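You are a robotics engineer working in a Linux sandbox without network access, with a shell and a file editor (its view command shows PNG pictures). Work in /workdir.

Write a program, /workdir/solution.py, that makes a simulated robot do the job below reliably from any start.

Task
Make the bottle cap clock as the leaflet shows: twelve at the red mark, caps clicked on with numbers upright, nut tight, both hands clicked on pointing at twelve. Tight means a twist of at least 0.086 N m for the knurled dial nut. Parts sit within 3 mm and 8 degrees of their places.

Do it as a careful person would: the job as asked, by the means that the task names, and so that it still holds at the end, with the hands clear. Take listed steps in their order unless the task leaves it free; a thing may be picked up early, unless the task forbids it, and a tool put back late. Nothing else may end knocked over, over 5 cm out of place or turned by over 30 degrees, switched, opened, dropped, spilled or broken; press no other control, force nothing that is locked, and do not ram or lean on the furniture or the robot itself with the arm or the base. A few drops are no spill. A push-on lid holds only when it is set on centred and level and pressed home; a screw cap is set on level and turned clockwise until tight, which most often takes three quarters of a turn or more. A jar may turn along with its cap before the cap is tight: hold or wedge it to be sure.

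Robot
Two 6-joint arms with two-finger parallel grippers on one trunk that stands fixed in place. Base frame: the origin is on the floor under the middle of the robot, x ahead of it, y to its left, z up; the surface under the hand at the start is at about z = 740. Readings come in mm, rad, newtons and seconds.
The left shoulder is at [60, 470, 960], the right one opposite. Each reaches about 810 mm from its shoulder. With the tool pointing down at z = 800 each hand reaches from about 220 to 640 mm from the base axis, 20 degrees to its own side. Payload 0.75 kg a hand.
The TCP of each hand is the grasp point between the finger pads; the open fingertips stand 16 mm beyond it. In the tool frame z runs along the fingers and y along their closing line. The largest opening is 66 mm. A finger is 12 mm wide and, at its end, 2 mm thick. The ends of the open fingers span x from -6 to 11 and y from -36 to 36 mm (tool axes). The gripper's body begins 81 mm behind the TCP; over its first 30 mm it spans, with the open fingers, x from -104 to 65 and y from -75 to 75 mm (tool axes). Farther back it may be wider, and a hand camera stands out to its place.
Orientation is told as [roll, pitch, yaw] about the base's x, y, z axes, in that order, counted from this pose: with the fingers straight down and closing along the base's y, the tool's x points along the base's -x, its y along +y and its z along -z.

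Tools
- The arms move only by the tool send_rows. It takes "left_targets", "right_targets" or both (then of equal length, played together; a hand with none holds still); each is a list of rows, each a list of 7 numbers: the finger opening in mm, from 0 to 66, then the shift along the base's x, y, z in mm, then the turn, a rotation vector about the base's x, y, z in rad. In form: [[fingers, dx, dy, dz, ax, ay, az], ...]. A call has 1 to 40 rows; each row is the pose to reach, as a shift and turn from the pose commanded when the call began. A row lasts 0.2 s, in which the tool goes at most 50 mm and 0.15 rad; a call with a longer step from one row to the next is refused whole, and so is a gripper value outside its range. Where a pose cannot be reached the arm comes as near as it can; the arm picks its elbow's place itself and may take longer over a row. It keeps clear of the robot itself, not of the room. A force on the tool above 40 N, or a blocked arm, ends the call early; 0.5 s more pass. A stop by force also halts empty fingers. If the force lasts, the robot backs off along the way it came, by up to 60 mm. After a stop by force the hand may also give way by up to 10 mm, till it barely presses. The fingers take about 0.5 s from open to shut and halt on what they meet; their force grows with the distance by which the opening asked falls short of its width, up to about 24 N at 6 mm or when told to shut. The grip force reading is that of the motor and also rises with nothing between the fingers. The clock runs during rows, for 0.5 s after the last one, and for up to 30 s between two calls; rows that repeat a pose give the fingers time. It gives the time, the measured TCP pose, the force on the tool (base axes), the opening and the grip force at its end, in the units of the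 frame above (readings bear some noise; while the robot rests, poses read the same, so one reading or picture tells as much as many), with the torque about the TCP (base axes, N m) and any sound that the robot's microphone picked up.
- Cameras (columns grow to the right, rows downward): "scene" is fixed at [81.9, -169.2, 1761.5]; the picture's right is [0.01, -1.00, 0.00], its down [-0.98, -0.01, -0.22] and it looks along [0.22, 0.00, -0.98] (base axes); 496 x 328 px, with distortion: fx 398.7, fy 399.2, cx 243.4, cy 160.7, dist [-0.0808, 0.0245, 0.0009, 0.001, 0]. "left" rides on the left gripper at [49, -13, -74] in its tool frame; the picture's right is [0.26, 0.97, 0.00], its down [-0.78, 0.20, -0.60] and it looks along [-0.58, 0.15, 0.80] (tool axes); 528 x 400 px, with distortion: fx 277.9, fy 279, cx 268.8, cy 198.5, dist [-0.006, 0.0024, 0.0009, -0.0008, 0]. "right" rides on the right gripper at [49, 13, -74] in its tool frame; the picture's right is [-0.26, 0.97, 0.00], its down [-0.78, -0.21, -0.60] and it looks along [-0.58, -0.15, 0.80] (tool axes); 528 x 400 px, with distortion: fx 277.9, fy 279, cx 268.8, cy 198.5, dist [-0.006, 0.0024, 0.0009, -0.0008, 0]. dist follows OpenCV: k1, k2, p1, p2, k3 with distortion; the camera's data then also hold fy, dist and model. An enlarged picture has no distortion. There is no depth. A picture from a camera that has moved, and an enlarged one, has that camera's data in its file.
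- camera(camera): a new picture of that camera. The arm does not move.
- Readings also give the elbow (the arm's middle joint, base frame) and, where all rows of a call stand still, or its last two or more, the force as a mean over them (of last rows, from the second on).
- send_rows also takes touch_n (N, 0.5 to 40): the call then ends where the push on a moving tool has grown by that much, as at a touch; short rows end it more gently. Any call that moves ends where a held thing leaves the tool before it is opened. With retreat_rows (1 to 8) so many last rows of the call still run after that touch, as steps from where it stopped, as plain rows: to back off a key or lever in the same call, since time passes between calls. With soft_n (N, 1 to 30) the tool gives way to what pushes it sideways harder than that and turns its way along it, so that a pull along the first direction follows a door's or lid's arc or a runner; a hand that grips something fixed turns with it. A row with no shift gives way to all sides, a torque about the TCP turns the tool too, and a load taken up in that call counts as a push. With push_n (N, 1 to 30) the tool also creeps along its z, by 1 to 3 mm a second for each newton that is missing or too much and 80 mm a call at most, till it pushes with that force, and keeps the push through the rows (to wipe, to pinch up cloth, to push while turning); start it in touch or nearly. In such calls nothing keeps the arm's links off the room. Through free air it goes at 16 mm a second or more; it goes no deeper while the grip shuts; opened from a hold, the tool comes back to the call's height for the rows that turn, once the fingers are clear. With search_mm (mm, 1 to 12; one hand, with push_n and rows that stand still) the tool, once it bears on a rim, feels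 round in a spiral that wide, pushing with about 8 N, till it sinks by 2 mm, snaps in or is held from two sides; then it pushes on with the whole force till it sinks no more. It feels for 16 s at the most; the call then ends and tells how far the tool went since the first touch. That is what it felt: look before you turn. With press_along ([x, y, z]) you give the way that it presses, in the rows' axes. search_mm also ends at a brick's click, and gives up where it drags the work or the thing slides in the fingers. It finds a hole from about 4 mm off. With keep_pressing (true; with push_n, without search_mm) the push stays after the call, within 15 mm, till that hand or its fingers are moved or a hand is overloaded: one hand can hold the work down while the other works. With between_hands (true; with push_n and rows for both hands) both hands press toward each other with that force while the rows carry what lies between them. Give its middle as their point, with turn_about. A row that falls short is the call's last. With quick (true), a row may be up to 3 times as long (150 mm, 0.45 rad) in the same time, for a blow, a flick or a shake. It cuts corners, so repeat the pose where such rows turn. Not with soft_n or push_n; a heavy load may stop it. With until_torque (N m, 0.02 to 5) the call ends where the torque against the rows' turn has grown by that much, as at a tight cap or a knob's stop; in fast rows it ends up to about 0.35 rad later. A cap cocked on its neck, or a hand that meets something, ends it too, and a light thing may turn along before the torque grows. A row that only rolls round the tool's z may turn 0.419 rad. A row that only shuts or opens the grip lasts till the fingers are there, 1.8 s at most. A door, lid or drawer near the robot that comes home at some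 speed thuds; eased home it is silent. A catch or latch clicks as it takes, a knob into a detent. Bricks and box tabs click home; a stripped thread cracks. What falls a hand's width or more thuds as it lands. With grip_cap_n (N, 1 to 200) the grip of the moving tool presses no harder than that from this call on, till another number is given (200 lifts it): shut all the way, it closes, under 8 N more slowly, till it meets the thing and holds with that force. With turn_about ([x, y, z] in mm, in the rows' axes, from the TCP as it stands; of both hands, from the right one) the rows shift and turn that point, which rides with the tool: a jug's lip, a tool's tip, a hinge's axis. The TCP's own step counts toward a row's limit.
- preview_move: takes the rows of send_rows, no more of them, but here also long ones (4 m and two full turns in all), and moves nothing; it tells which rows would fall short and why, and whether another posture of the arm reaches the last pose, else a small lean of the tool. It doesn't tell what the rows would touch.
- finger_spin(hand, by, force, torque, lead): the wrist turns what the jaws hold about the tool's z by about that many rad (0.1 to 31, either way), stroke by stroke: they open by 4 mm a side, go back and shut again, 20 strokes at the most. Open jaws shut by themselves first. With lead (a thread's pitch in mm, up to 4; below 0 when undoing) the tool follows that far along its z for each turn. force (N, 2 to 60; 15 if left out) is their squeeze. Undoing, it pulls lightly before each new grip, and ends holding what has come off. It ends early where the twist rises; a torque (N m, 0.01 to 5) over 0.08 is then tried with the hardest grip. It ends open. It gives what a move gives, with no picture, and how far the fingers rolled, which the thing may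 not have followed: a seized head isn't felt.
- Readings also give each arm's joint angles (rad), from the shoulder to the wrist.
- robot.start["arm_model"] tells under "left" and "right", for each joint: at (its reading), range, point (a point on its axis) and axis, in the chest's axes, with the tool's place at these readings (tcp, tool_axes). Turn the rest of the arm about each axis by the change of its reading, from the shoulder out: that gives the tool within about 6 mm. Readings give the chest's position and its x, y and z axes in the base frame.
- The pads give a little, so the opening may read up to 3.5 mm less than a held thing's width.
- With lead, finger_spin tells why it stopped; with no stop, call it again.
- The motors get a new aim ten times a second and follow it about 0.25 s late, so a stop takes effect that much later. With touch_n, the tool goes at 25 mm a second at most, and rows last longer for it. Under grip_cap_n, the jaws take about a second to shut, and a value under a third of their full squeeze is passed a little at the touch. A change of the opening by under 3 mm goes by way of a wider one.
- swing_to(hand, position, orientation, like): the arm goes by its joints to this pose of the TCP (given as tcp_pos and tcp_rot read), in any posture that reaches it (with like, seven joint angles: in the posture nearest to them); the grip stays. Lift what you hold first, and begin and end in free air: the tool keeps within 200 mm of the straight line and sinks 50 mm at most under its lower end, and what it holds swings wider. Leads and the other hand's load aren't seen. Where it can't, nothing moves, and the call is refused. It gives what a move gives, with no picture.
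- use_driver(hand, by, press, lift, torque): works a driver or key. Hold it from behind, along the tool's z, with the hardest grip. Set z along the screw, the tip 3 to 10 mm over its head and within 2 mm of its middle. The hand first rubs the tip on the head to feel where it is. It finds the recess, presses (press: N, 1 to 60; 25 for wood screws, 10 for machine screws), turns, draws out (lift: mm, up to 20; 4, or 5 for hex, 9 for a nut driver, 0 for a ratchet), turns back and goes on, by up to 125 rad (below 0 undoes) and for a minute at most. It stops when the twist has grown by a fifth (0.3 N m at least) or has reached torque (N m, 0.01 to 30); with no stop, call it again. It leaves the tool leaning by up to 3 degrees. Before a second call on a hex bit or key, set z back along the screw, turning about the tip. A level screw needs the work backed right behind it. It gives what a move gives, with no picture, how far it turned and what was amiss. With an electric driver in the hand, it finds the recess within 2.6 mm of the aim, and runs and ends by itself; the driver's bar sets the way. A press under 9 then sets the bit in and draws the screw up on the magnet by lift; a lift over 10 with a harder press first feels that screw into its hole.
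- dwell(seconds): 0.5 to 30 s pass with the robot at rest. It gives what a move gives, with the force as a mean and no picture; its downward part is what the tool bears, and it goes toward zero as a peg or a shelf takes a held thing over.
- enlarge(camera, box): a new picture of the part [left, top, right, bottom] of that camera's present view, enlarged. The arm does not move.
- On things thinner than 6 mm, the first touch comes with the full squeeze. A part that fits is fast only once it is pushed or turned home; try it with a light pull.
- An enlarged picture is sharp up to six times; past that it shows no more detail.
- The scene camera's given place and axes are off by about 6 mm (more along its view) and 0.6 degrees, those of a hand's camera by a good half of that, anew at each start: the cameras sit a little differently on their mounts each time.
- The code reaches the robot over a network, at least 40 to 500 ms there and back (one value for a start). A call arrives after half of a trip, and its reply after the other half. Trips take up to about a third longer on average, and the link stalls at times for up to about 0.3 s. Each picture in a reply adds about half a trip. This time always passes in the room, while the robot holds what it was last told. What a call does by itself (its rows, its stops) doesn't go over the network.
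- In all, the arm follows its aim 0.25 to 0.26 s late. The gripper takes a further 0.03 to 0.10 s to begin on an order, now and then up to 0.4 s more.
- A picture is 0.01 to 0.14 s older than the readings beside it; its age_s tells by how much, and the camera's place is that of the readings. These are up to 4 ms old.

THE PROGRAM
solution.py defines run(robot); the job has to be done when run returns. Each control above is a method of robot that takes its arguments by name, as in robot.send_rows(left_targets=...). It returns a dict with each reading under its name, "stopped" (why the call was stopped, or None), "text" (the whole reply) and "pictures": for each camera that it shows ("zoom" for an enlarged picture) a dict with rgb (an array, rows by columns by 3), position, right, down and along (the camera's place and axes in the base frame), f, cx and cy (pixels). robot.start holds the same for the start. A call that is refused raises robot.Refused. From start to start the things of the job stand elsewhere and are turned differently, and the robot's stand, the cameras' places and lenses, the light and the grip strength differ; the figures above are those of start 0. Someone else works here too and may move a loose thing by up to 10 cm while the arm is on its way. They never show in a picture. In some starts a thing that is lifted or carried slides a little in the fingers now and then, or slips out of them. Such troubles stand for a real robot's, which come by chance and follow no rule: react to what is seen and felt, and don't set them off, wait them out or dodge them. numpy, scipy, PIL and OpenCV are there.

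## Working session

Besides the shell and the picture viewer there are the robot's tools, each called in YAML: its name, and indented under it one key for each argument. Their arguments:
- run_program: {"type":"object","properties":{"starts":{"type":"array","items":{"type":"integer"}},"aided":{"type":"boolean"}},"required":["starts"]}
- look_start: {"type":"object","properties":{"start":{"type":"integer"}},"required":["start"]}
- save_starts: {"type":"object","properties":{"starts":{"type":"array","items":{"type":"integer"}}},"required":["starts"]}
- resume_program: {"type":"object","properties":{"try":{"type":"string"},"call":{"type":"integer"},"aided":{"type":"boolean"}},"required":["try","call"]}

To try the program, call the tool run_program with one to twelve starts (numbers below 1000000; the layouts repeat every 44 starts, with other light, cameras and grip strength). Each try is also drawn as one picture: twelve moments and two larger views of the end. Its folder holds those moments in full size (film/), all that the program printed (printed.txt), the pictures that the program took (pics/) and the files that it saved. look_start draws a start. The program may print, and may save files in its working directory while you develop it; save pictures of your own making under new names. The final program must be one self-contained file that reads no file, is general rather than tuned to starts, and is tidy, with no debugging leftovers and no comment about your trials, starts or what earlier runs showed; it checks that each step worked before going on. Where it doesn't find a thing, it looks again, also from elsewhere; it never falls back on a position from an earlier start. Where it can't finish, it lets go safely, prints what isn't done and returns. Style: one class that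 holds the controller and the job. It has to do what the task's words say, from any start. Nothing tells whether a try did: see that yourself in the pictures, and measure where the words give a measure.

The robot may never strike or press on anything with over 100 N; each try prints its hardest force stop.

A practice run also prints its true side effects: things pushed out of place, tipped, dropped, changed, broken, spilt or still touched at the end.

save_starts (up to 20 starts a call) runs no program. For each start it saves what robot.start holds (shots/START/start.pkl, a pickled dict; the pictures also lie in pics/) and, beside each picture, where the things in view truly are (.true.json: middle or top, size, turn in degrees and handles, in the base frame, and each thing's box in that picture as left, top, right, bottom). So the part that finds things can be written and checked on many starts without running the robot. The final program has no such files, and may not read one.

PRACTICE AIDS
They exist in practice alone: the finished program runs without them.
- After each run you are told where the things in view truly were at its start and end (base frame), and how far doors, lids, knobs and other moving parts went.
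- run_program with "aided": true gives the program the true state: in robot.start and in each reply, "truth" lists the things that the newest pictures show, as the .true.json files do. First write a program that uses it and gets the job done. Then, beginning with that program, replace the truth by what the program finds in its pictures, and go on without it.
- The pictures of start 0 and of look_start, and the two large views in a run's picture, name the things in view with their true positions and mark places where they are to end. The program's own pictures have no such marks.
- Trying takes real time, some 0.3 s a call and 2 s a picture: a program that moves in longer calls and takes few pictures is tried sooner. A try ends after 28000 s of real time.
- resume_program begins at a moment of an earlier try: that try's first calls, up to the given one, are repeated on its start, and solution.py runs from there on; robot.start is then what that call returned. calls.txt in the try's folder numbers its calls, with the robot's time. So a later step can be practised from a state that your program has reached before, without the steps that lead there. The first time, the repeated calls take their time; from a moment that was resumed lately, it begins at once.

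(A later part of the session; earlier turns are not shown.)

run_program:
  starts: [346,347,348,349,350,351,352,353,355,363,365,379]

```text
start 346: the program ran to its end; ended at 1587 s after 1109 calls; force stops 0; side effects: none; picture: runs/034_start346/film.png
truly, at the start (base frame, mm): clock dial middle [419.0, -60.0, 773.0], turned -91.0 degrees; brass washer middle [404.0, 245.0, 758.0], turned 89.0 degrees; number one cap middle [412.0, -232.0, 760.0], turned -71.0 degrees; number two cap middle [487.0, 111.0, 760.0], turned -126.0 degrees; number three cap middle [411.0, -297.0, 760.0], turned -83.0 degrees; number four cap middle [347.0, 113.0, 760.0], turned -36.0 degrees; number five cap middle [488.0, 176.0, 760.0], turned -106.0 degrees; number six cap middle [482.0, -233.0, 760.0], turned -61.0 degrees; number seven cap middle [348.0, 178.0, 760.0], turned -151.0 degrees; number eight cap middle [481.0, -298.0, 760.0], turned -79.0 degrees; number nine cap middle [417.0, 112.0, 760.0], turned -116.0 degrees; number ten cap middle [342.0, -231.0, 760.0], turned -51.0 degrees; number eleven cap middle [341.0, -296.0, 760.0], turned -99.0 degrees; number twelve cap middle [418.0, 177.0, 760.0], turned -136.0 degrees; knurled dial nut middle [474.0, 244.0, 758.0], turned 89.0 degrees; hour hand middle [366.0, -365.0, 760.0], turned -91.0 degrees
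truly, at the end (base frame, mm): clock dial middle [356.0, -71.0, 773.0], turned -91.0 degrees; number one cap middle [437.0, -119.0, 778.0], turned -90.0 degrees; number two cap middle [402.0, -153.0, 778.0], turned -90.0 degrees; number three cap middle [355.0, -165.0, 778.0], turned -90.0 degrees; number four cap middle [308.0, -152.0, 778.0], turned -91.0 degrees; number five cap middle [274.0, -117.0, 778.0], turned -92.0 degrees; number six cap middle [262.0, -70.0, 778.0], turned -91.0 degrees; number seven cap middle [275.0, -23.0, 778.0], turned -91.0 degrees; number eight cap middle [310.0, 11.0, 778.0], turned -91.0 degrees; number nine cap middle [357.0, 23.0, 778.0], turned -92.0 degrees; number ten cap middle [404.0, 10.0, 778.0], turned -90.0 degrees; number eleven cap middle [438.0, -25.0, 778.0], turned -96.0 degrees; number twelve cap middle [450.0, -72.0, 778.0], turned -89.0 degrees; knurled dial nut middle [356.0, -71.0, 780.0], turned -12.0 degrees; hour hand middle [372.0, -71.0, 787.0], turned -91.0 degrees; minute hand middle [383.0, -72.0, 793.0], turned -91.0 degrees
The nut has taken a twist of 0.125 N m.
The clock is made.

start 347: the program ran to its end; ended at 1659 s after 1212 calls; force stops 0; side effects: none; picture: runs/034_start347/film.png
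truly, at the start (base frame, mm): clock dial middle [425.0, -65.0, 773.0], turned -89.0 degrees; brass washer middle [401.0, 240.0, 758.0], turned 91.0 degrees; number one cap middle [421.0, -237.0, 760.0], turned -69.0 degrees; number two cap middle [488.0, 108.0, 760.0], turned -124.0 degrees; number three cap middle [422.0, -302.0, 760.0], turned -81.0 degrees; number four cap middle [348.0, 106.0, 760.0], turned -34.0 degrees; number five cap middle [487.0, 173.0, 760.0], turned -104.0 degrees; number six cap middle [491.0, -236.0, 760.0], turned -59.0 degrees; number seven cap middle [347.0, 171.0, 760.0], turned -149.0 degrees; number eight cap middle [492.0, -301.0, 760.0], turned -77.0 degrees; number nine cap middle [418.0, 107.0, 760.0], turned -114.0 degrees; number ten cap middle [352.0, -238.0, 760.0], turned -49.0 degrees; number eleven cap middle [352.0, -303.0, 760.0], turned -97.0 degrees; number twelve cap middle [417.0, 172.0, 760.0], turned -134.0 degrees; knurled dial nut middle [471.0, 241.0, 758.0], turned 91.0 degrees; hour hand middle [379.0, -370.0, 760.0], turned -89.0 degrees
truly, at the end (base frame, mm): clock dial middle [415.0, -89.0, 773.0], turned -95.0 degrees; number one cap middle [492.0, -143.0, 778.0], turned -95.0 degrees; number two cap middle [455.0, -174.0, 778.0], turned -94.0 degrees; number three cap middle [407.0, -183.0, 778.0], turned -94.0 degrees; number four cap middle [361.0, -166.0, 778.0], turned -94.0 degrees; number five cap middle [330.0, -129.0, 778.0], turned -95.0 degrees; number six cap middle [321.0, -81.0, 778.0], turned -97.0 degrees; number seven cap middle [338.0, -35.0, 778.0], turned -95.0 degrees; number eight cap middle [375.0, -4.0, 778.0], turned -94.0 degrees; number nine cap middle [423.0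, 5.0, 778.0], turned -96.0 degrees; number ten cap middle [469.0, -12.0, 778.0], turned -94.0 degrees; number eleven cap middle [500.0, -49.0, 778.0], turned -95.0 degrees; number twelve cap middle [509.0, -97.0, 778.0], turned -95.0 degrees; knurled dial nut middle [415.0, -89.0, 780.0], turned -25.0 degrees; hour hand middle [431.0, -90.0, 787.0], turned -95.0 degrees; minute hand middle [442.0, -91.0, 793.0], turned -95.0 degrees
The nut has taken a twist of 0.108 N m.
The clock is made.

start 348: the program ran to its end; ended at 1637 s after 1166 calls; force stops 0; side effects: none; picture: runs/034_start348/film.png
truly, at the start (base frame, mm): clock dial middle [423.0, -20.0, 773.0], turned -91.0 degrees; brass washer middle [410.0, 285.0, 758.0], turned 89.0 degrees; number one cap middle [414.0, -192.0, 760.0], turned -71.0 degrees; number two cap middle [492.0, 150.0, 760.0], turned -126.0 degrees; number three cap middle [412.0, -257.0, 760.0], turned -83.0 degrees; number four cap middle [352.0, 154.0, 760.0], turned -36.0 degrees; number five cap middle [494.0, 215.0, 760.0], turned -106.0 degrees; number six cap middle [484.0, -194.0, 760.0], turned -61.0 degrees; number seven cap middle [354.0, 219.0, 760.0], turned -151.0 degrees; number eight cap middle [482.0, -259.0, 760.0], turned -79.0 degrees; number nine cap middle [422.0, 152.0, 760.0], turned -116.0 degrees; number ten cap middle [344.0, -190.0, 760.0], turned -51.0 degrees; number eleven cap middle [342.0, -255.0, 760.0], turned -99.0 degrees; number twelve cap middle [424.0, 217.0, 760.0], turned -136.0 degrees; knurled dial nut middle [480.0, 284.0, 758.0], turned 89.0 degrees; hour hand middle [366.0, -324.0, 760.0], turned -91.0 degrees
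truly, at the end (base frame, mm): clock dial middle [421.0, -26.0, 773.0], turned -92.0 degrees; number one cap middle [500.0, -76.0, 778.0], turned -92.0 degrees; number two cap middle [465.0, -109.0, 778.0], turned -93.0 degrees; number three cap middle [417.0, -120.0, 778.0], turned -92.0 degrees; number four cap middle [371.0, -105.0, 778.0], turned -92.0 degrees; number five cap middle [338.0, -70.0, 778.0], turned -93.0 degrees; number six cap middle [327.0, -22.0, 778.0], turned -92.0 degrees; number seven cap middle [341.0, 24.0, 778.0], turned -93.0 degrees; number eight cap middle [376.0, 57.0, 778.0], turned -94.0 degrees; number nine cap middle [424.0, 68.0, 778.0], turned -92.0 degrees; number ten cap middle [470.0, 54.0, 778.0], turned -93.0 degrees; number eleven cap middle [504.0, 18.0, 778.0], turned -92.0 degrees; number twelve cap middle [514.0, -29.0, 778.0], turned -91.0 degrees; knurled dial nut middle [421.0, -26.0, 780.0], turned 63.0 degrees; hour hand middle [437.0, -26.0, 787.0], turned -92.0 degrees; minute hand middle [448.0, -27.0, 793.0], turned -92.0 degrees
The nut has taken a twist of 0.140 N m.
The clock is made.

start 349: the program ran to its end; ended at 1784 s after 1018 calls; force stops 0; side effects: none; picture: runs/034_start349/film.png
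truly, at the start (base frame, mm): clock dial middle [375.0, 2.0, 773.0], turned -90.0 degrees; brass washer middle [355.0, 307.0, 758.0], turned 90.0 degrees; number one cap middle [370.0, -170.0, 760.0], turned -70.0 degrees; number two cap middle [440.0, 174.0, 760.0], turned -125.0 degrees; number three cap middle [370.0, -235.0, 760.0], turned -82.0 degrees; number four cap middle [300.0, 174.0, 760.0], turned -35.0 degrees; number five cap middle [440.0, 239.0, 760.0], turned -105.0 degrees; number six cap middle [440.0, -170.0, 760.0], turned -60.0 degrees; number seven cap middle [300.0, 239.0, 760.0], turned -150.0 degrees; number eight cap middle [440.0, -235.0, 760.0], turned -78.0 degrees; number nine cap middle [370.0, 174.0, 760.0], turned -115.0 degrees; number ten cap middle [300.0, -170.0, 760.0], turned -50.0 degrees; number eleven cap middle [300.0, -235.0, 760.0], turned -98.0 degrees; number twelve cap middle [370.0, 239.0, 760.0], turned -135.0 degrees; knurled dial nut middle [425.0, 307.0, 758.0], turned 90.0 degrees; hour hand middle [326.0, -303.0, 760.0], turned -90.0 degrees
truly, at the end (base frame, mm): clock dial middle [371.0, 18.0, 773.0], turned -91.0 degrees; number one cap middle [452.0, -30.0, 778.0], turned -90.0 degrees; number two cap middle [417.0, -64.0, 778.0], turned -88.0 degrees; number three cap middle [370.0, -76.0, 778.0], turned -93.0 degrees; number four cap middle [323.0, -63.0, 778.0], turned -91.0 degrees; number five cap middle [289.0, -28.0, 778.0], turned -91.0 degrees; number six cap middle [277.0, 19.0, 778.0], turned -91.0 degrees; number seven cap middle [291.0, 66.0, 778.0], turned -91.0 degrees; number eight cap middle [326.0, 100.0, 778.0], turned -89.0 degrees; number nine cap middle [373.0, 112.0,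 778.0], turned -93.0 degrees; number ten cap middle [420.0, 98.0, 778.0], turned -91.0 degrees; number eleven cap middle [453.0, 64.0, 778.0], turned -90.0 degrees; number twelve cap middle [465.0, 16.0, 778.0], turned -91.0 degrees; knurled dial nut middle [371.0, 18.0, 780.0], turned 109.0 degrees; hour hand middle [387.0, 17.0, 787.0], turned -91.0 degrees; minute hand middle [398.0, 17.0, 793.0], turned -90.0 degrees
The nut has taken a twist of 0.140 N m.
The clock is made.

start 350: the program ran to its end; ended at 1761 s after 1038 calls; force stops 0; side effects: none; picture: runs/034_start350/film.png
truly, at the start (base frame, mm): clock dial middle [467.0, -30.0, 773.0], turned -91.0 degrees; number one cap middle [459.0, -202.0, 760.0], turned -71.0 degrees; number two cap middle [535.0, 141.0, 760.0], turned -126.0 degrees; number three cap middle [458.0, -267.0, 760.0], turned -83.0 degrees; number four cap middle [395.0, 144.0, 760.0], turned -36.0 degrees; number five cap middle [536.0, 206.0, 760.0], turned -106.0 degrees; number six cap middle [529.0, -203.0, 760.0], turned -61.0 degrees; number seven cap middle [396.0, 209.0, 760.0], turned -151.0 degrees; number eight cap middle [528.0, -268.0, 760.0], turned -79.0 degrees; number nine cap middle [465.0, 142.0, 760.0], turned -116.0 degrees; number ten cap middle [389.0, -200.0, 760.0], turned -51.0 degrees; number eleven cap middle [388.0, -265.0, 760.0], turned -99.0 degrees; number twelve cap middle [466.0, 207.0, 760.0], turned -136.0 degrees; knurled dial nut middle [523.0, 274.0, 758.0], turned 89.0 degrees; hour hand middle [412.0, -334.0, 760.0], turned -91.0 degrees; minute hand middle [518.0, -336.0, 760.0], turned -91.0 degrees
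truly, at the end (base frame, mm): clock dial middle [444.0, -37.0, 773.0], turned -92.0 degrees; number one cap middle [524.0, -87.0, 778.0], turned -93.0 degrees; number two cap middle [488.0, -120.0, 778.0], turned -92.0 degrees; number three cap middle [441.0, -131.0, 778.0], turned -92.0 degrees; number four cap middle [394.0, -117.0, 778.0], turned -93.0 degrees; number five cap middle [361.0, -81.0, 778.0], turned -92.0 degrees; number six cap middle [350.0, -33.0, 778.0], turned -90.0 degrees; number seven cap middle [364.0, 13.0, 778.0], turned -91.0 degrees; number eight cap middle [400.0, 46.0, 778.0], turned -95.0 degrees; number nine cap middle [448.0, 57.0, 778.0], turned -92.0 degrees; number ten cap middle [494.0, 43.0, 778.0], turned -93.0 degrees; number eleven cap middle [527.0, 7.0, 778.0], turned -92.0 degrees; number twelve cap middle [538.0, -40.0, 778.0], turned -91.0 degrees; knurled dial nut middle [444.0, -37.0, 780.0], turned 91.0 degrees; hour hand middle [460.0, -38.0, 787.0], turned -92.0 degrees; minute hand middle [471.0, -38.0, 793.0], turned -92.0 degrees
The nut has taken a twist of 0.125 N m.
The clock is made.

start 351: the program ran to its end; ended at 1829 s after 1249 calls; force stops 0; side effects: none; picture: runs/034_start351/film.png
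truly, at the start (base frame, mm): clock dial middle [521.0, -27.0, 773.0], turned -88.0 degrees; brass washer middle [493.0, 277.0, 758.0], turned 92.0 degrees; number one cap middle [521.0, -199.0, 760.0], turned -68.0 degrees; number two cap middle [582.0, 147.0, 760.0], turned -123.0 degrees; number three cap middle [523.0, -264.0, 760.0], turned -80.0 degrees; number four cap middle [442.0, 143.0, 760.0], turned -33.0 degrees; number five cap middle [580.0, 212.0, 760.0], turned -103.0 degrees; number six cap middle [591.0, -197.0, 760.0], turned -58.0 degrees; number seven cap middle [440.0, 208.0, 760.0], turned -148.0 degrees; number eight cap middle [593.0, -262.0, 760.0], turned -76.0 degrees; number nine cap middle [512.0, 145.0, 760.0], turned -113.0 degrees; number ten cap middle [451.0, -201.0, 760.0], turned -48.0 degrees; number eleven cap middle [453.0, -266.0, 760.0], turned -96.0 degrees; number twelve cap middle [510.0, 210.0, 760.0], turned -133.0 degrees; knurled dial nut middle [563.0, 279.0, 758.0], turned 92.0 degrees; hour hand middle [480.0, -333.0, 760.0], turned -88.0 degrees
truly, at the end (base frame, mm): clock dial middle [491.0, -37.0, 773.0], turned -91.0 degrees; number one cap middle [572.0, -85.0, 778.0], turned -93.0 degrees; number two cap middle [537.0, -119.0, 778.0], turned -94.0 degrees; number three cap middle [490.0, -131.0, 778.0], turned -92.0 degrees; number four cap middle [443.0, -118.0, 778.0], turned -91.0 degrees; number five cap middle [409.0, -83.0, 778.0], turned -90.0 degrees; number six cap middle [397.0, -36.0, 778.0], turned -92.0 degrees; number seven cap middle [410.0, 11.0, 778.0], turned -92.0 degrees; number eight cap middle [445.0, 45.0, 778.0], turned -91.0 degrees; number nine cap middle [492.0, 57.0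, 778.0], turned -92.0 degrees; number ten cap middle [539.0, 44.0, 778.0], turned -92.0 degrees; number eleven cap middle [573.0, 9.0, 778.0], turned -90.0 degrees; number twelve cap middle [585.0, -38.0, 778.0], turned -91.0 degrees; knurled dial nut middle [491.0, -37.0, 780.0], turned 56.0 degrees; hour hand middle [507.0, -37.0, 787.0], turned -91.0 degrees; minute hand middle [518.0, -37.0, 793.0], turned -91.0 degrees
The nut has taken a twist of 0.128 N m.
The clock is made.

start 352: the program ran to its end; ended at 1478 s after 938 calls; force stops 0; side effects: none; picture: runs/034_start352/film.png
truly, at the start (base frame, mm): clock dial middle [376.0, -126.0, 773.0], turned -89.0 degrees; brass washer middle [353.0, 179.0, 758.0], turned 91.0 degrees; number one cap middle [373.0, -298.0, 760.0], turned -69.0 degrees; number two cap middle [440.0, 47.0, 760.0], turned -124.0 degrees; number three cap middle [374.0, -363.0, 760.0], turned -81.0 degrees; number four cap middle [300.0, 46.0, 760.0], turned -34.0 degrees; number five cap middle [439.0, 112.0, 760.0], turned -104.0 degrees; number six cap middle [443.0, -297.0, 760.0], turned -59.0 degrees; number seven cap middle [299.0, 111.0, 760.0], turned -149.0 degrees; number eight cap middle [444.0, -362.0, 760.0], turned -77.0 degrees; number nine cap middle [370.0, 46.0, 760.0], turned -114.0 degrees; number ten cap middle [303.0, -298.0, 760.0], turned -49.0 degrees; number eleven cap middle [304.0, -363.0, 760.0], turned -97.0 degrees; number twelve cap middle [369.0, 111.0, 760.0], turned -134.0 degrees; knurled dial nut middle [423.0, 180.0, 758.0], turned 91.0 degrees; hour hand middle [331.0, -431.0, 760.0], turned -89.0 degrees
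truly, at the end (base frame, mm): clock dial middle [369.0, -103.0, 773.0], turned -89.0 degrees; brass washer middle [368.0, -102.0, 776.0], turned 6.0 degrees; number one cap middle [451.0, -149.0, 778.0], turned -89.0 degrees; number two cap middle [417.0, -184.0, 778.0], turned -91.0 degrees; number three cap middle [370.0, -197.0, 778.0], turned -89.0 degrees; number four cap middle [323.0, -185.0, 778.0], turned -89.0 degrees; number five cap middle [288.0, -151.0, 778.0], turned -90.0 degrees; number six cap middle [275.0, -104.0, 778.0], turned -89.0 degrees; number seven cap middle [287.0, -57.0, 778.0], turned -89.0 degrees; number eight cap middle [320.0, -22.0, 778.0], turned -89.0 degrees; number nine cap middle [367.0, -9.0, 778.0], turned -91.0 degrees; number ten cap middle [414.0, -21.0, 778.0], turned -92.0 degrees; number eleven cap middle [449.0, -55.0, 778.0], turned -89.0 degrees; number twelve cap middle [463.0, -101.0, 778.0], turned -89.0 degrees; knurled dial nut middle [369.0, -103.0, 780.0], turned -12.0 degrees; hour hand middle [385.0, -103.0, 787.0], turned -89.0 degrees
The nut has taken a twist of 0.143 N m.
The clock is made.

start 353: the program ran to its end; ended at 1348 s after 979 calls; force stops 0; side effects: none; picture: runs/034_start353/film.png
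truly, at the start (base frame, mm): clock dial middle [480.0, -110.0, 773.0], turned -90.0 degrees; brass washer middle [458.0, 194.0, 758.0], turned 90.0 degrees; number one cap middle [476.0, -282.0, 760.0], turned -70.0 degrees; number two cap middle [544.0, 62.0, 760.0], turned -125.0 degrees; number three cap middle [476.0, -347.0, 760.0], turned -82.0 degrees; number four cap middle [404.0, 61.0, 760.0], turned -35.0 degrees; number five cap middle [544.0, 127.0, 760.0], turned -105.0 degrees; number six cap middle [546.0, -282.0, 760.0], turned -60.0 degrees; number seven cap middle [404.0, 126.0, 760.0], turned -150.0 degrees; number eight cap middle [546.0, -347.0, 760.0], turned -78.0 degrees; number nine cap middle [474.0, 61.0, 760.0], turned -115.0 degrees; number ten cap middle [406.0, -283.0, 760.0], turned -50.0 degrees; number eleven cap middle [406.0, -348.0, 760.0], turned -98.0 degrees; number twelve cap middle [474.0, 126.0, 760.0], turned -135.0 degrees; knurled dial nut middle [528.0, 195.0, 758.0], turned 90.0 degrees; hour hand middle [432.0, -416.0, 760.0], turned -90.0 degrees
truly, at the end (base frame, mm): clock dial middle [483.0, -110.0, 773.0], turned -89.0 degrees; number one cap middle [565.0, -155.0, 778.0], turned -91.0 degrees; number two cap middle [532.0, -190.0, 778.0], turned -86.0 degrees; number three cap middle [485.0, -204.0, 778.0], turned -89.0 degrees; number four cap middle [438.0, -192.0, 778.0], turned -90.0 degrees; number five cap middle [403.0, -159.0, 778.0], turned -87.0 degrees; number six cap middle [389.0, -112.0, 778.0], turned -88.0 degrees; number seven cap middle [293.0, 84.0, 743.0], turned 157.0 degrees; number eight cap middle [546.0, -347.0, 760.0], turned -78.0 degrees; number nine cap middle [475.0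, 62.0, 760.0], turned -115.0 degrees; number ten cap middle [406.0, -282.0, 760.0], turned -50.0 degrees; number eleven cap middle [406.0, -347.0, 760.0], turned -98.0 degrees; number twelve cap middle [577.0, -107.0, 778.0], turned -89.0 degrees; knurled dial nut middle [529.0, 195.0, 758.0], turned 90.0 degrees; hour hand middle [433.0, -415.0, 760.0], turned -90.0 degrees; minute hand middle [539.0, -415.0, 760.0], turned -90.0 degrees
Starting afresh, because the cap 6 cannot be brought to its place with this grip.
Starting afresh, because stopped in row 7 (left hand): the held thing left the tool; the commanded pose is now the measured one.
Starting afresh, because the fingers did not close well on the cap 7.
Starting afresh, because the cap 7 cannot be brought to its place with this grip.
Starting afresh, because the fingers did not close well on the cap 7.
Starting afresh, because the fingers did not close well on the cap 7.
Starting afresh, because the fingers did not close well on the cap 7.
Starting afresh, because the fingers did not close well on the cap 7.
Starting afresh, because the fingers did not close well on the cap 7.
Starting afresh, because the fingers did not close well on the cap 7.
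Starting afresh, because the fingers did not close well on the cap 7.
Starting afresh, because the fingers did not close well on the cap 7.
Starting afresh, because the fingers did not close well on the cap 7.
Starting afresh, because the fingers did not close well on the cap 7.
Starting afresh, because the fingers did not close well on the cap 7.
Stopped, because the fingers did not close well on the cap 7.
Not done: cap 7, cap 8, cap 9, cap 10, cap 11, washer, nut, hour hand, minute hand.

start 355: the program ran to its end; ended at 2109 s after 1264 calls; force stops 0; side effects: none; picture: runs/034_start355/film.png
truly, at the start (base frame, mm): clock dial middle [520.0, -13.0, 773.0], turned -89.0 degrees; brass washer middle [497.0, 292.0, 758.0], turned 91.0 degrees; number one cap middle [516.0, -185.0, 760.0], turned -69.0 degrees; number two cap middle [583.0, 160.0, 760.0], turned -124.0 degrees; number three cap middle [517.0, -250.0, 760.0], turned -81.0 degrees; number four cap middle [443.0, 158.0, 760.0], turned -34.0 degrees; number five cap middle [582.0, 225.0, 760.0], turned -104.0 degrees; number six cap middle [586.0, -184.0, 760.0], turned -59.0 degrees; number seven cap middle [442.0, 223.0, 760.0], turned -149.0 degrees; number eight cap middle [587.0, -249.0, 760.0], turned -77.0 degrees; number nine cap middle [513.0, 159.0, 760.0], turned -114.0 degrees; number ten cap middle [446.0, -186.0, 760.0], turned -49.0 degrees; number eleven cap middle [447.0, -251.0, 760.0], turned -97.0 degrees; number twelve cap middle [512.0, 224.0, 760.0], turned -134.0 degrees; knurled dial nut middle [567.0, 292.0, 758.0], turned 91.0 degrees; hour hand middle [474.0, -319.0, 760.0], turned -89.0 degrees
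truly, at the end (base frame, mm): clock dial middle [491.0, -38.0, 773.0], turned -84.0 degrees; number one cap middle [577.0, -76.0, 778.0], turned -85.0 degrees; number two cap middle [547.0, -114.0, 778.0], turned -84.0 degrees; number three cap middle [501.0, -131.0, 778.0], turned -83.0 degrees; number four cap middle [453.0, -124.0, 778.0], turned -84.0 degrees; number five cap middle [415.0, -93.0, 778.0], turned -84.0 degrees; number six cap middle [398.0, -48.0, 778.0], turned -84.0 degrees; number seven cap middle [405.0, 0.0, 778.0], turned -84.0 degrees; number eight cap middle [436.0, 38.0, 778.0], turned -88.0 degrees; number nine cap middle [481.0, 56.0, 778.0], turned -87.0 degrees; number ten cap middle [530.0, 48.0, 778.0], turned -84.0 degrees; number eleven cap middle [567.0, 18.0, 778.0], turned -84.0 degrees; number twelve cap middle [585.0, -28.0, 778.0], turned -85.0 degrees; knurled dial nut middle [491.0, -38.0, 780.0], turned 66.0 degrees; hour hand middle [507.0, -36.0, 787.0], turned -84.0 degrees; minute hand middle [518.0, -35.0, 793.0], turned -84.0 degrees
Starting afresh, because the cap 6 cannot be brought to its place with this grip.
Starting afresh, because stopped in row 4 (left hand): the held thing left the tool; the commanded pose is now the measured one.
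The nut has taken a twist of 0.133 N m.
The clock is made.

start 363: the program ran to its end; ended at 1649 s after 1022 calls; force stops 0; side effects: none; picture: runs/034_start363/film.png
truly, at the start (base frame, mm): clock dial middle [418.0, -125.0, 773.0], turned -91.0 degrees; brass washer middle [405.0, 181.0, 758.0], turned 89.0 degrees; number one cap middle [409.0, -297.0, 760.0], turned -71.0 degrees; number two cap middle [486.0, 46.0, 760.0], turned -126.0 degrees; number three cap middle [407.0, -361.0, 760.0], turned -83.0 degrees; number four cap middle [347.0, 49.0, 760.0], turned -36.0 degrees; number five cap middle [488.0, 111.0, 760.0], turned -106.0 degrees; number six cap middle [479.0, -298.0, 760.0], turned -61.0 degrees; number seven cap middle [348.0, 114.0, 760.0], turned -151.0 degrees; number eight cap middle [477.0, -363.0, 760.0], turned -79.0 degrees; number nine cap middle [416.0, 47.0, 760.0], turned -116.0 degrees; number ten cap middle [339.0, -295.0, 760.0], turned -51.0 degrees; number eleven cap middle [337.0, -360.0, 760.0], turned -99.0 degrees; number twelve cap middle [418.0, 112.0, 760.0], turned -136.0 degrees; knurled dial nut middle [475.0, 179.0, 758.0], turned 89.0 degrees; hour hand middle [362.0, -428.0, 760.0], turned -91.0 degrees
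truly, at the end (base frame, mm): clock dial middle [384.0, -99.0, 773.0], turned -94.0 degrees; brass washer middle [384.0, -99.0, 776.0], turned -10.0 degrees; number one cap middle [462.0, -152.0, 778.0], turned -94.0 degrees; number two cap middle [425.0, -184.0, 778.0], turned -94.0 degrees; number three cap middle [378.0, -193.0, 778.0], turned -92.0 degrees; number four cap middle [332.0, -178.0, 778.0], turned -95.0 degrees; number five cap middle [299.0, -141.0, 778.0], turned -94.0 degrees; number six cap middle [290.0, -93.0, 778.0], turned -94.0 degrees; number seven cap middle [305.0, -47.0, 778.0], turned -94.0 degrees; number eight cap middle [342.0, -15.0, 778.0], turned -94.0 degrees; number nine cap middle [390.0, -6.0, 778.0], turned -93.0 degrees; number ten cap middle [436.0, -21.0, 778.0], turned -94.0 degrees; number eleven cap middle [468.0, -58.0, 778.0], turned -94.0 degrees; number twelve cap middle [477.0, -105.0, 778.0], turned -93.0 degrees; knurled dial nut middle [384.0, -99.0, 780.0], turned -29.0 degrees; hour hand middle [400.0, -100.0, 787.0], turned -94.0 degrees
The nut has taken a twist of 0.145 N m.
The clock is made.

start 365: the program ran to its end; ended at 1905 s after 1117 calls; force stops 0; side effects: none; picture: runs/034_start365/film.png
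truly, at the start (base frame, mm): clock dial middle [510.0, -25.0, 773.0], turned -90.0 degrees; brass washer middle [487.0, 280.0, 758.0], turned 90.0 degrees; number one cap middle [506.0, -197.0, 760.0], turned -70.0 degrees; number two cap middle [573.0, 148.0, 760.0], turned -125.0 degrees; number three cap middle [507.0, -262.0, 760.0], turned -82.0 degrees; number four cap middle [433.0, 147.0, 760.0], turned -35.0 degrees; number five cap middle [573.0, 213.0, 760.0], turned -105.0 degrees; number six cap middle [576.0, -196.0, 760.0], turned -60.0 degrees; number seven cap middle [433.0, 212.0, 760.0], turned -150.0 degrees; number eight cap middle [577.0, -261.0, 760.0], turned -78.0 degrees; number nine cap middle [503.0, 147.0, 760.0], turned -115.0 degrees; number ten cap middle [436.0, -197.0, 760.0], turned -50.0 degrees; number eleven cap middle [437.0, -262.0, 760.0], turned -98.0 degrees; number twelve cap middle [503.0, 212.0, 760.0], turned -135.0 degrees; knurled dial nut middle [557.0, 281.0, 758.0], turned 90.0 degrees; hour hand middle [463.0, -330.0, 760.0], turned -90.0 degrees
truly, at the end (base frame, mm): clock dial middle [480.0, -48.0, 773.0], turned -100.0 degrees; brass washer middle [480.0, -47.0, 776.0], turned 76.0 degrees; number one cap middle [552.0, -108.0, 778.0], turned -100.0 degrees; number two cap middle [512.0, -136.0, 778.0], turned -99.0 degrees; number three cap middle [464.0, -140.0, 778.0], turned -100.0 degrees; number nine cap middle [496.0, 45.0, 778.0], turned -100.0 degrees; number ten cap middle [540.0, 24.0, 778.0], turned -102.0 degrees; number eleven cap middle [568.0, -16.0, 778.0], turned -99.0 degrees; number twelve cap middle [573.0, -64.0, 778.0], turned -101.0 degrees; knurled dial nut middle [480.0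, -48.0, 780.0], turned 16.0 degrees; hour hand middle [496.0, -51.0, 787.0], turned -100.0 degrees; minute hand middle [507.0, -53.0, 793.0], turned -100.0 degrees; teal t-shirt middle [709.0, -528.0, 776.0], its own corners (two of the hem, then the upper outer ends) [[705.0, -449.0, 745.0], [713.0, -521.0, 745.0], [611.0, -577.0, 745.0], [786.0, -473.0, 745.0]], the middle of its top edge [686.0, -612.0, 749.0], 20% lying open; shirt basket middle [700.0, -525.0, 765.0], turned -180.0 degrees; clock project board middle [490.0, -25.0, 751.0], turned -90.0 degrees
The nut has taken a twist of 0.125 N m.
The clock is made.

start 379: the program ran to its end; ended at 1595 s after 1078 calls; force stops 0; side effects: none; picture: runs/034_start379/film.png
truly, at the start (base frame, mm): clock dial middle [426.0, -127.0, 773.0], turned -87.0 degrees; brass washer middle [455.0, 180.0, 758.0], turned 90.0 degrees; number one cap middle [470.0, -297.0, 760.0], turned -70.0 degrees; number two cap middle [540.0, 47.0, 760.0], turned -125.0 degrees; number three cap middle [470.0, -362.0, 760.0], turned -82.0 degrees; number four cap middle [400.0, 47.0, 760.0], turned -35.0 degrees; number five cap middle [540.0, 112.0, 760.0], turned -105.0 degrees; number six cap middle [540.0, -297.0, 760.0], turned -60.0 degrees; number seven cap middle [400.0, 112.0, 760.0], turned -150.0 degrees; number eight cap middle [540.0, -362.0, 760.0], turned -78.0 degrees; number nine cap middle [470.0, 47.0, 760.0], turned -115.0 degrees; number ten cap middle [400.0, -297.0, 760.0], turned -50.0 degrees; number eleven cap middle [400.0, -362.0, 760.0], turned -98.0 degrees; number twelve cap middle [470.0, 112.0, 760.0], turned -135.0 degrees; knurled dial nut middle [525.0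, 180.0, 758.0], turned 90.0 degrees; hour hand middle [426.0, -430.0, 760.0], turned -90.0 degrees
truly, at the end (base frame, mm): clock dial middle [399.0, -108.0, 773.0], turned -87.0 degrees; brass washer middle [399.0, -108.0, 776.0], turned 9.0 degrees; number one cap middle [483.0, -151.0, 778.0], turned -87.0 degrees; number two cap middle [450.0, -187.0, 778.0], turned -88.0 degrees; number three cap middle [404.0, -202.0, 778.0], turned -87.0 degrees; number four cap middle [356.0, -192.0, 778.0], turned -87.0 degrees; number five cap middle [320.0, -159.0, 778.0], turned -87.0 degrees; number six cap middle [305.0, -113.0, 778.0], turned -87.0 degrees; number seven cap middle [316.0, -65.0, 778.0], turned -88.0 degrees; number eight cap middle [348.0, -29.0, 778.0], turned -86.0 degrees; number nine cap middle [394.0, -14.0, 778.0], turned -87.0 degrees; number ten cap middle [442.0, -25.0, 778.0], turned -86.0 degrees; number eleven cap middle [478.0, -57.0, 778.0], turned -86.0 degrees; number twelve cap middle [493.0, -103.0, 778.0], turned -87.0 degrees; knurled dial nut middle [399.0, -108.0, 780.0], turned -37.0 degrees; hour hand middle [415.0, -107.0, 787.0], turned -87.0 degrees
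The nut has taken a twist of 0.118 N m.
The clock is made.
```

```bash
cd /workdir && ls runs/034_start353 && ls runs/034_start353/pics | tail -30 && grep -n "left the tool\|thud\|heard" runs/034_start353/calls.txt | tail -30; tail -5 runs/034_start353/calls.txt | cut -c1-250
```

```text
calls.txt
film
film.png
pics
printed.txt
solution.py
921_zoom.json
921_zoom.png
930_right.json
930_right.png
932_zoom.json
932_zoom.png
941_zoom.json
941_zoom.png
951_right.json
951_right.png
953_zoom.json
953_zoom.png
956_zoom.json
956_zoom.png
964_right.json
964_right.png
966_zoom.json
966_zoom.png
970_zoom.json
970_zoom.png
978_right.json
978_right.png
980_zoom.json
980_zoom.png
984_zoom.json
984_zoom.png
995_right.json
995_right.png
997_zoom.json
997_zoom.png
975 1338.4 s send_rows
976 1339.6 s send_rows
977 1341.8 s send_rows
978 1343.3 s send_rows
979 1347.9 s send_rows
```

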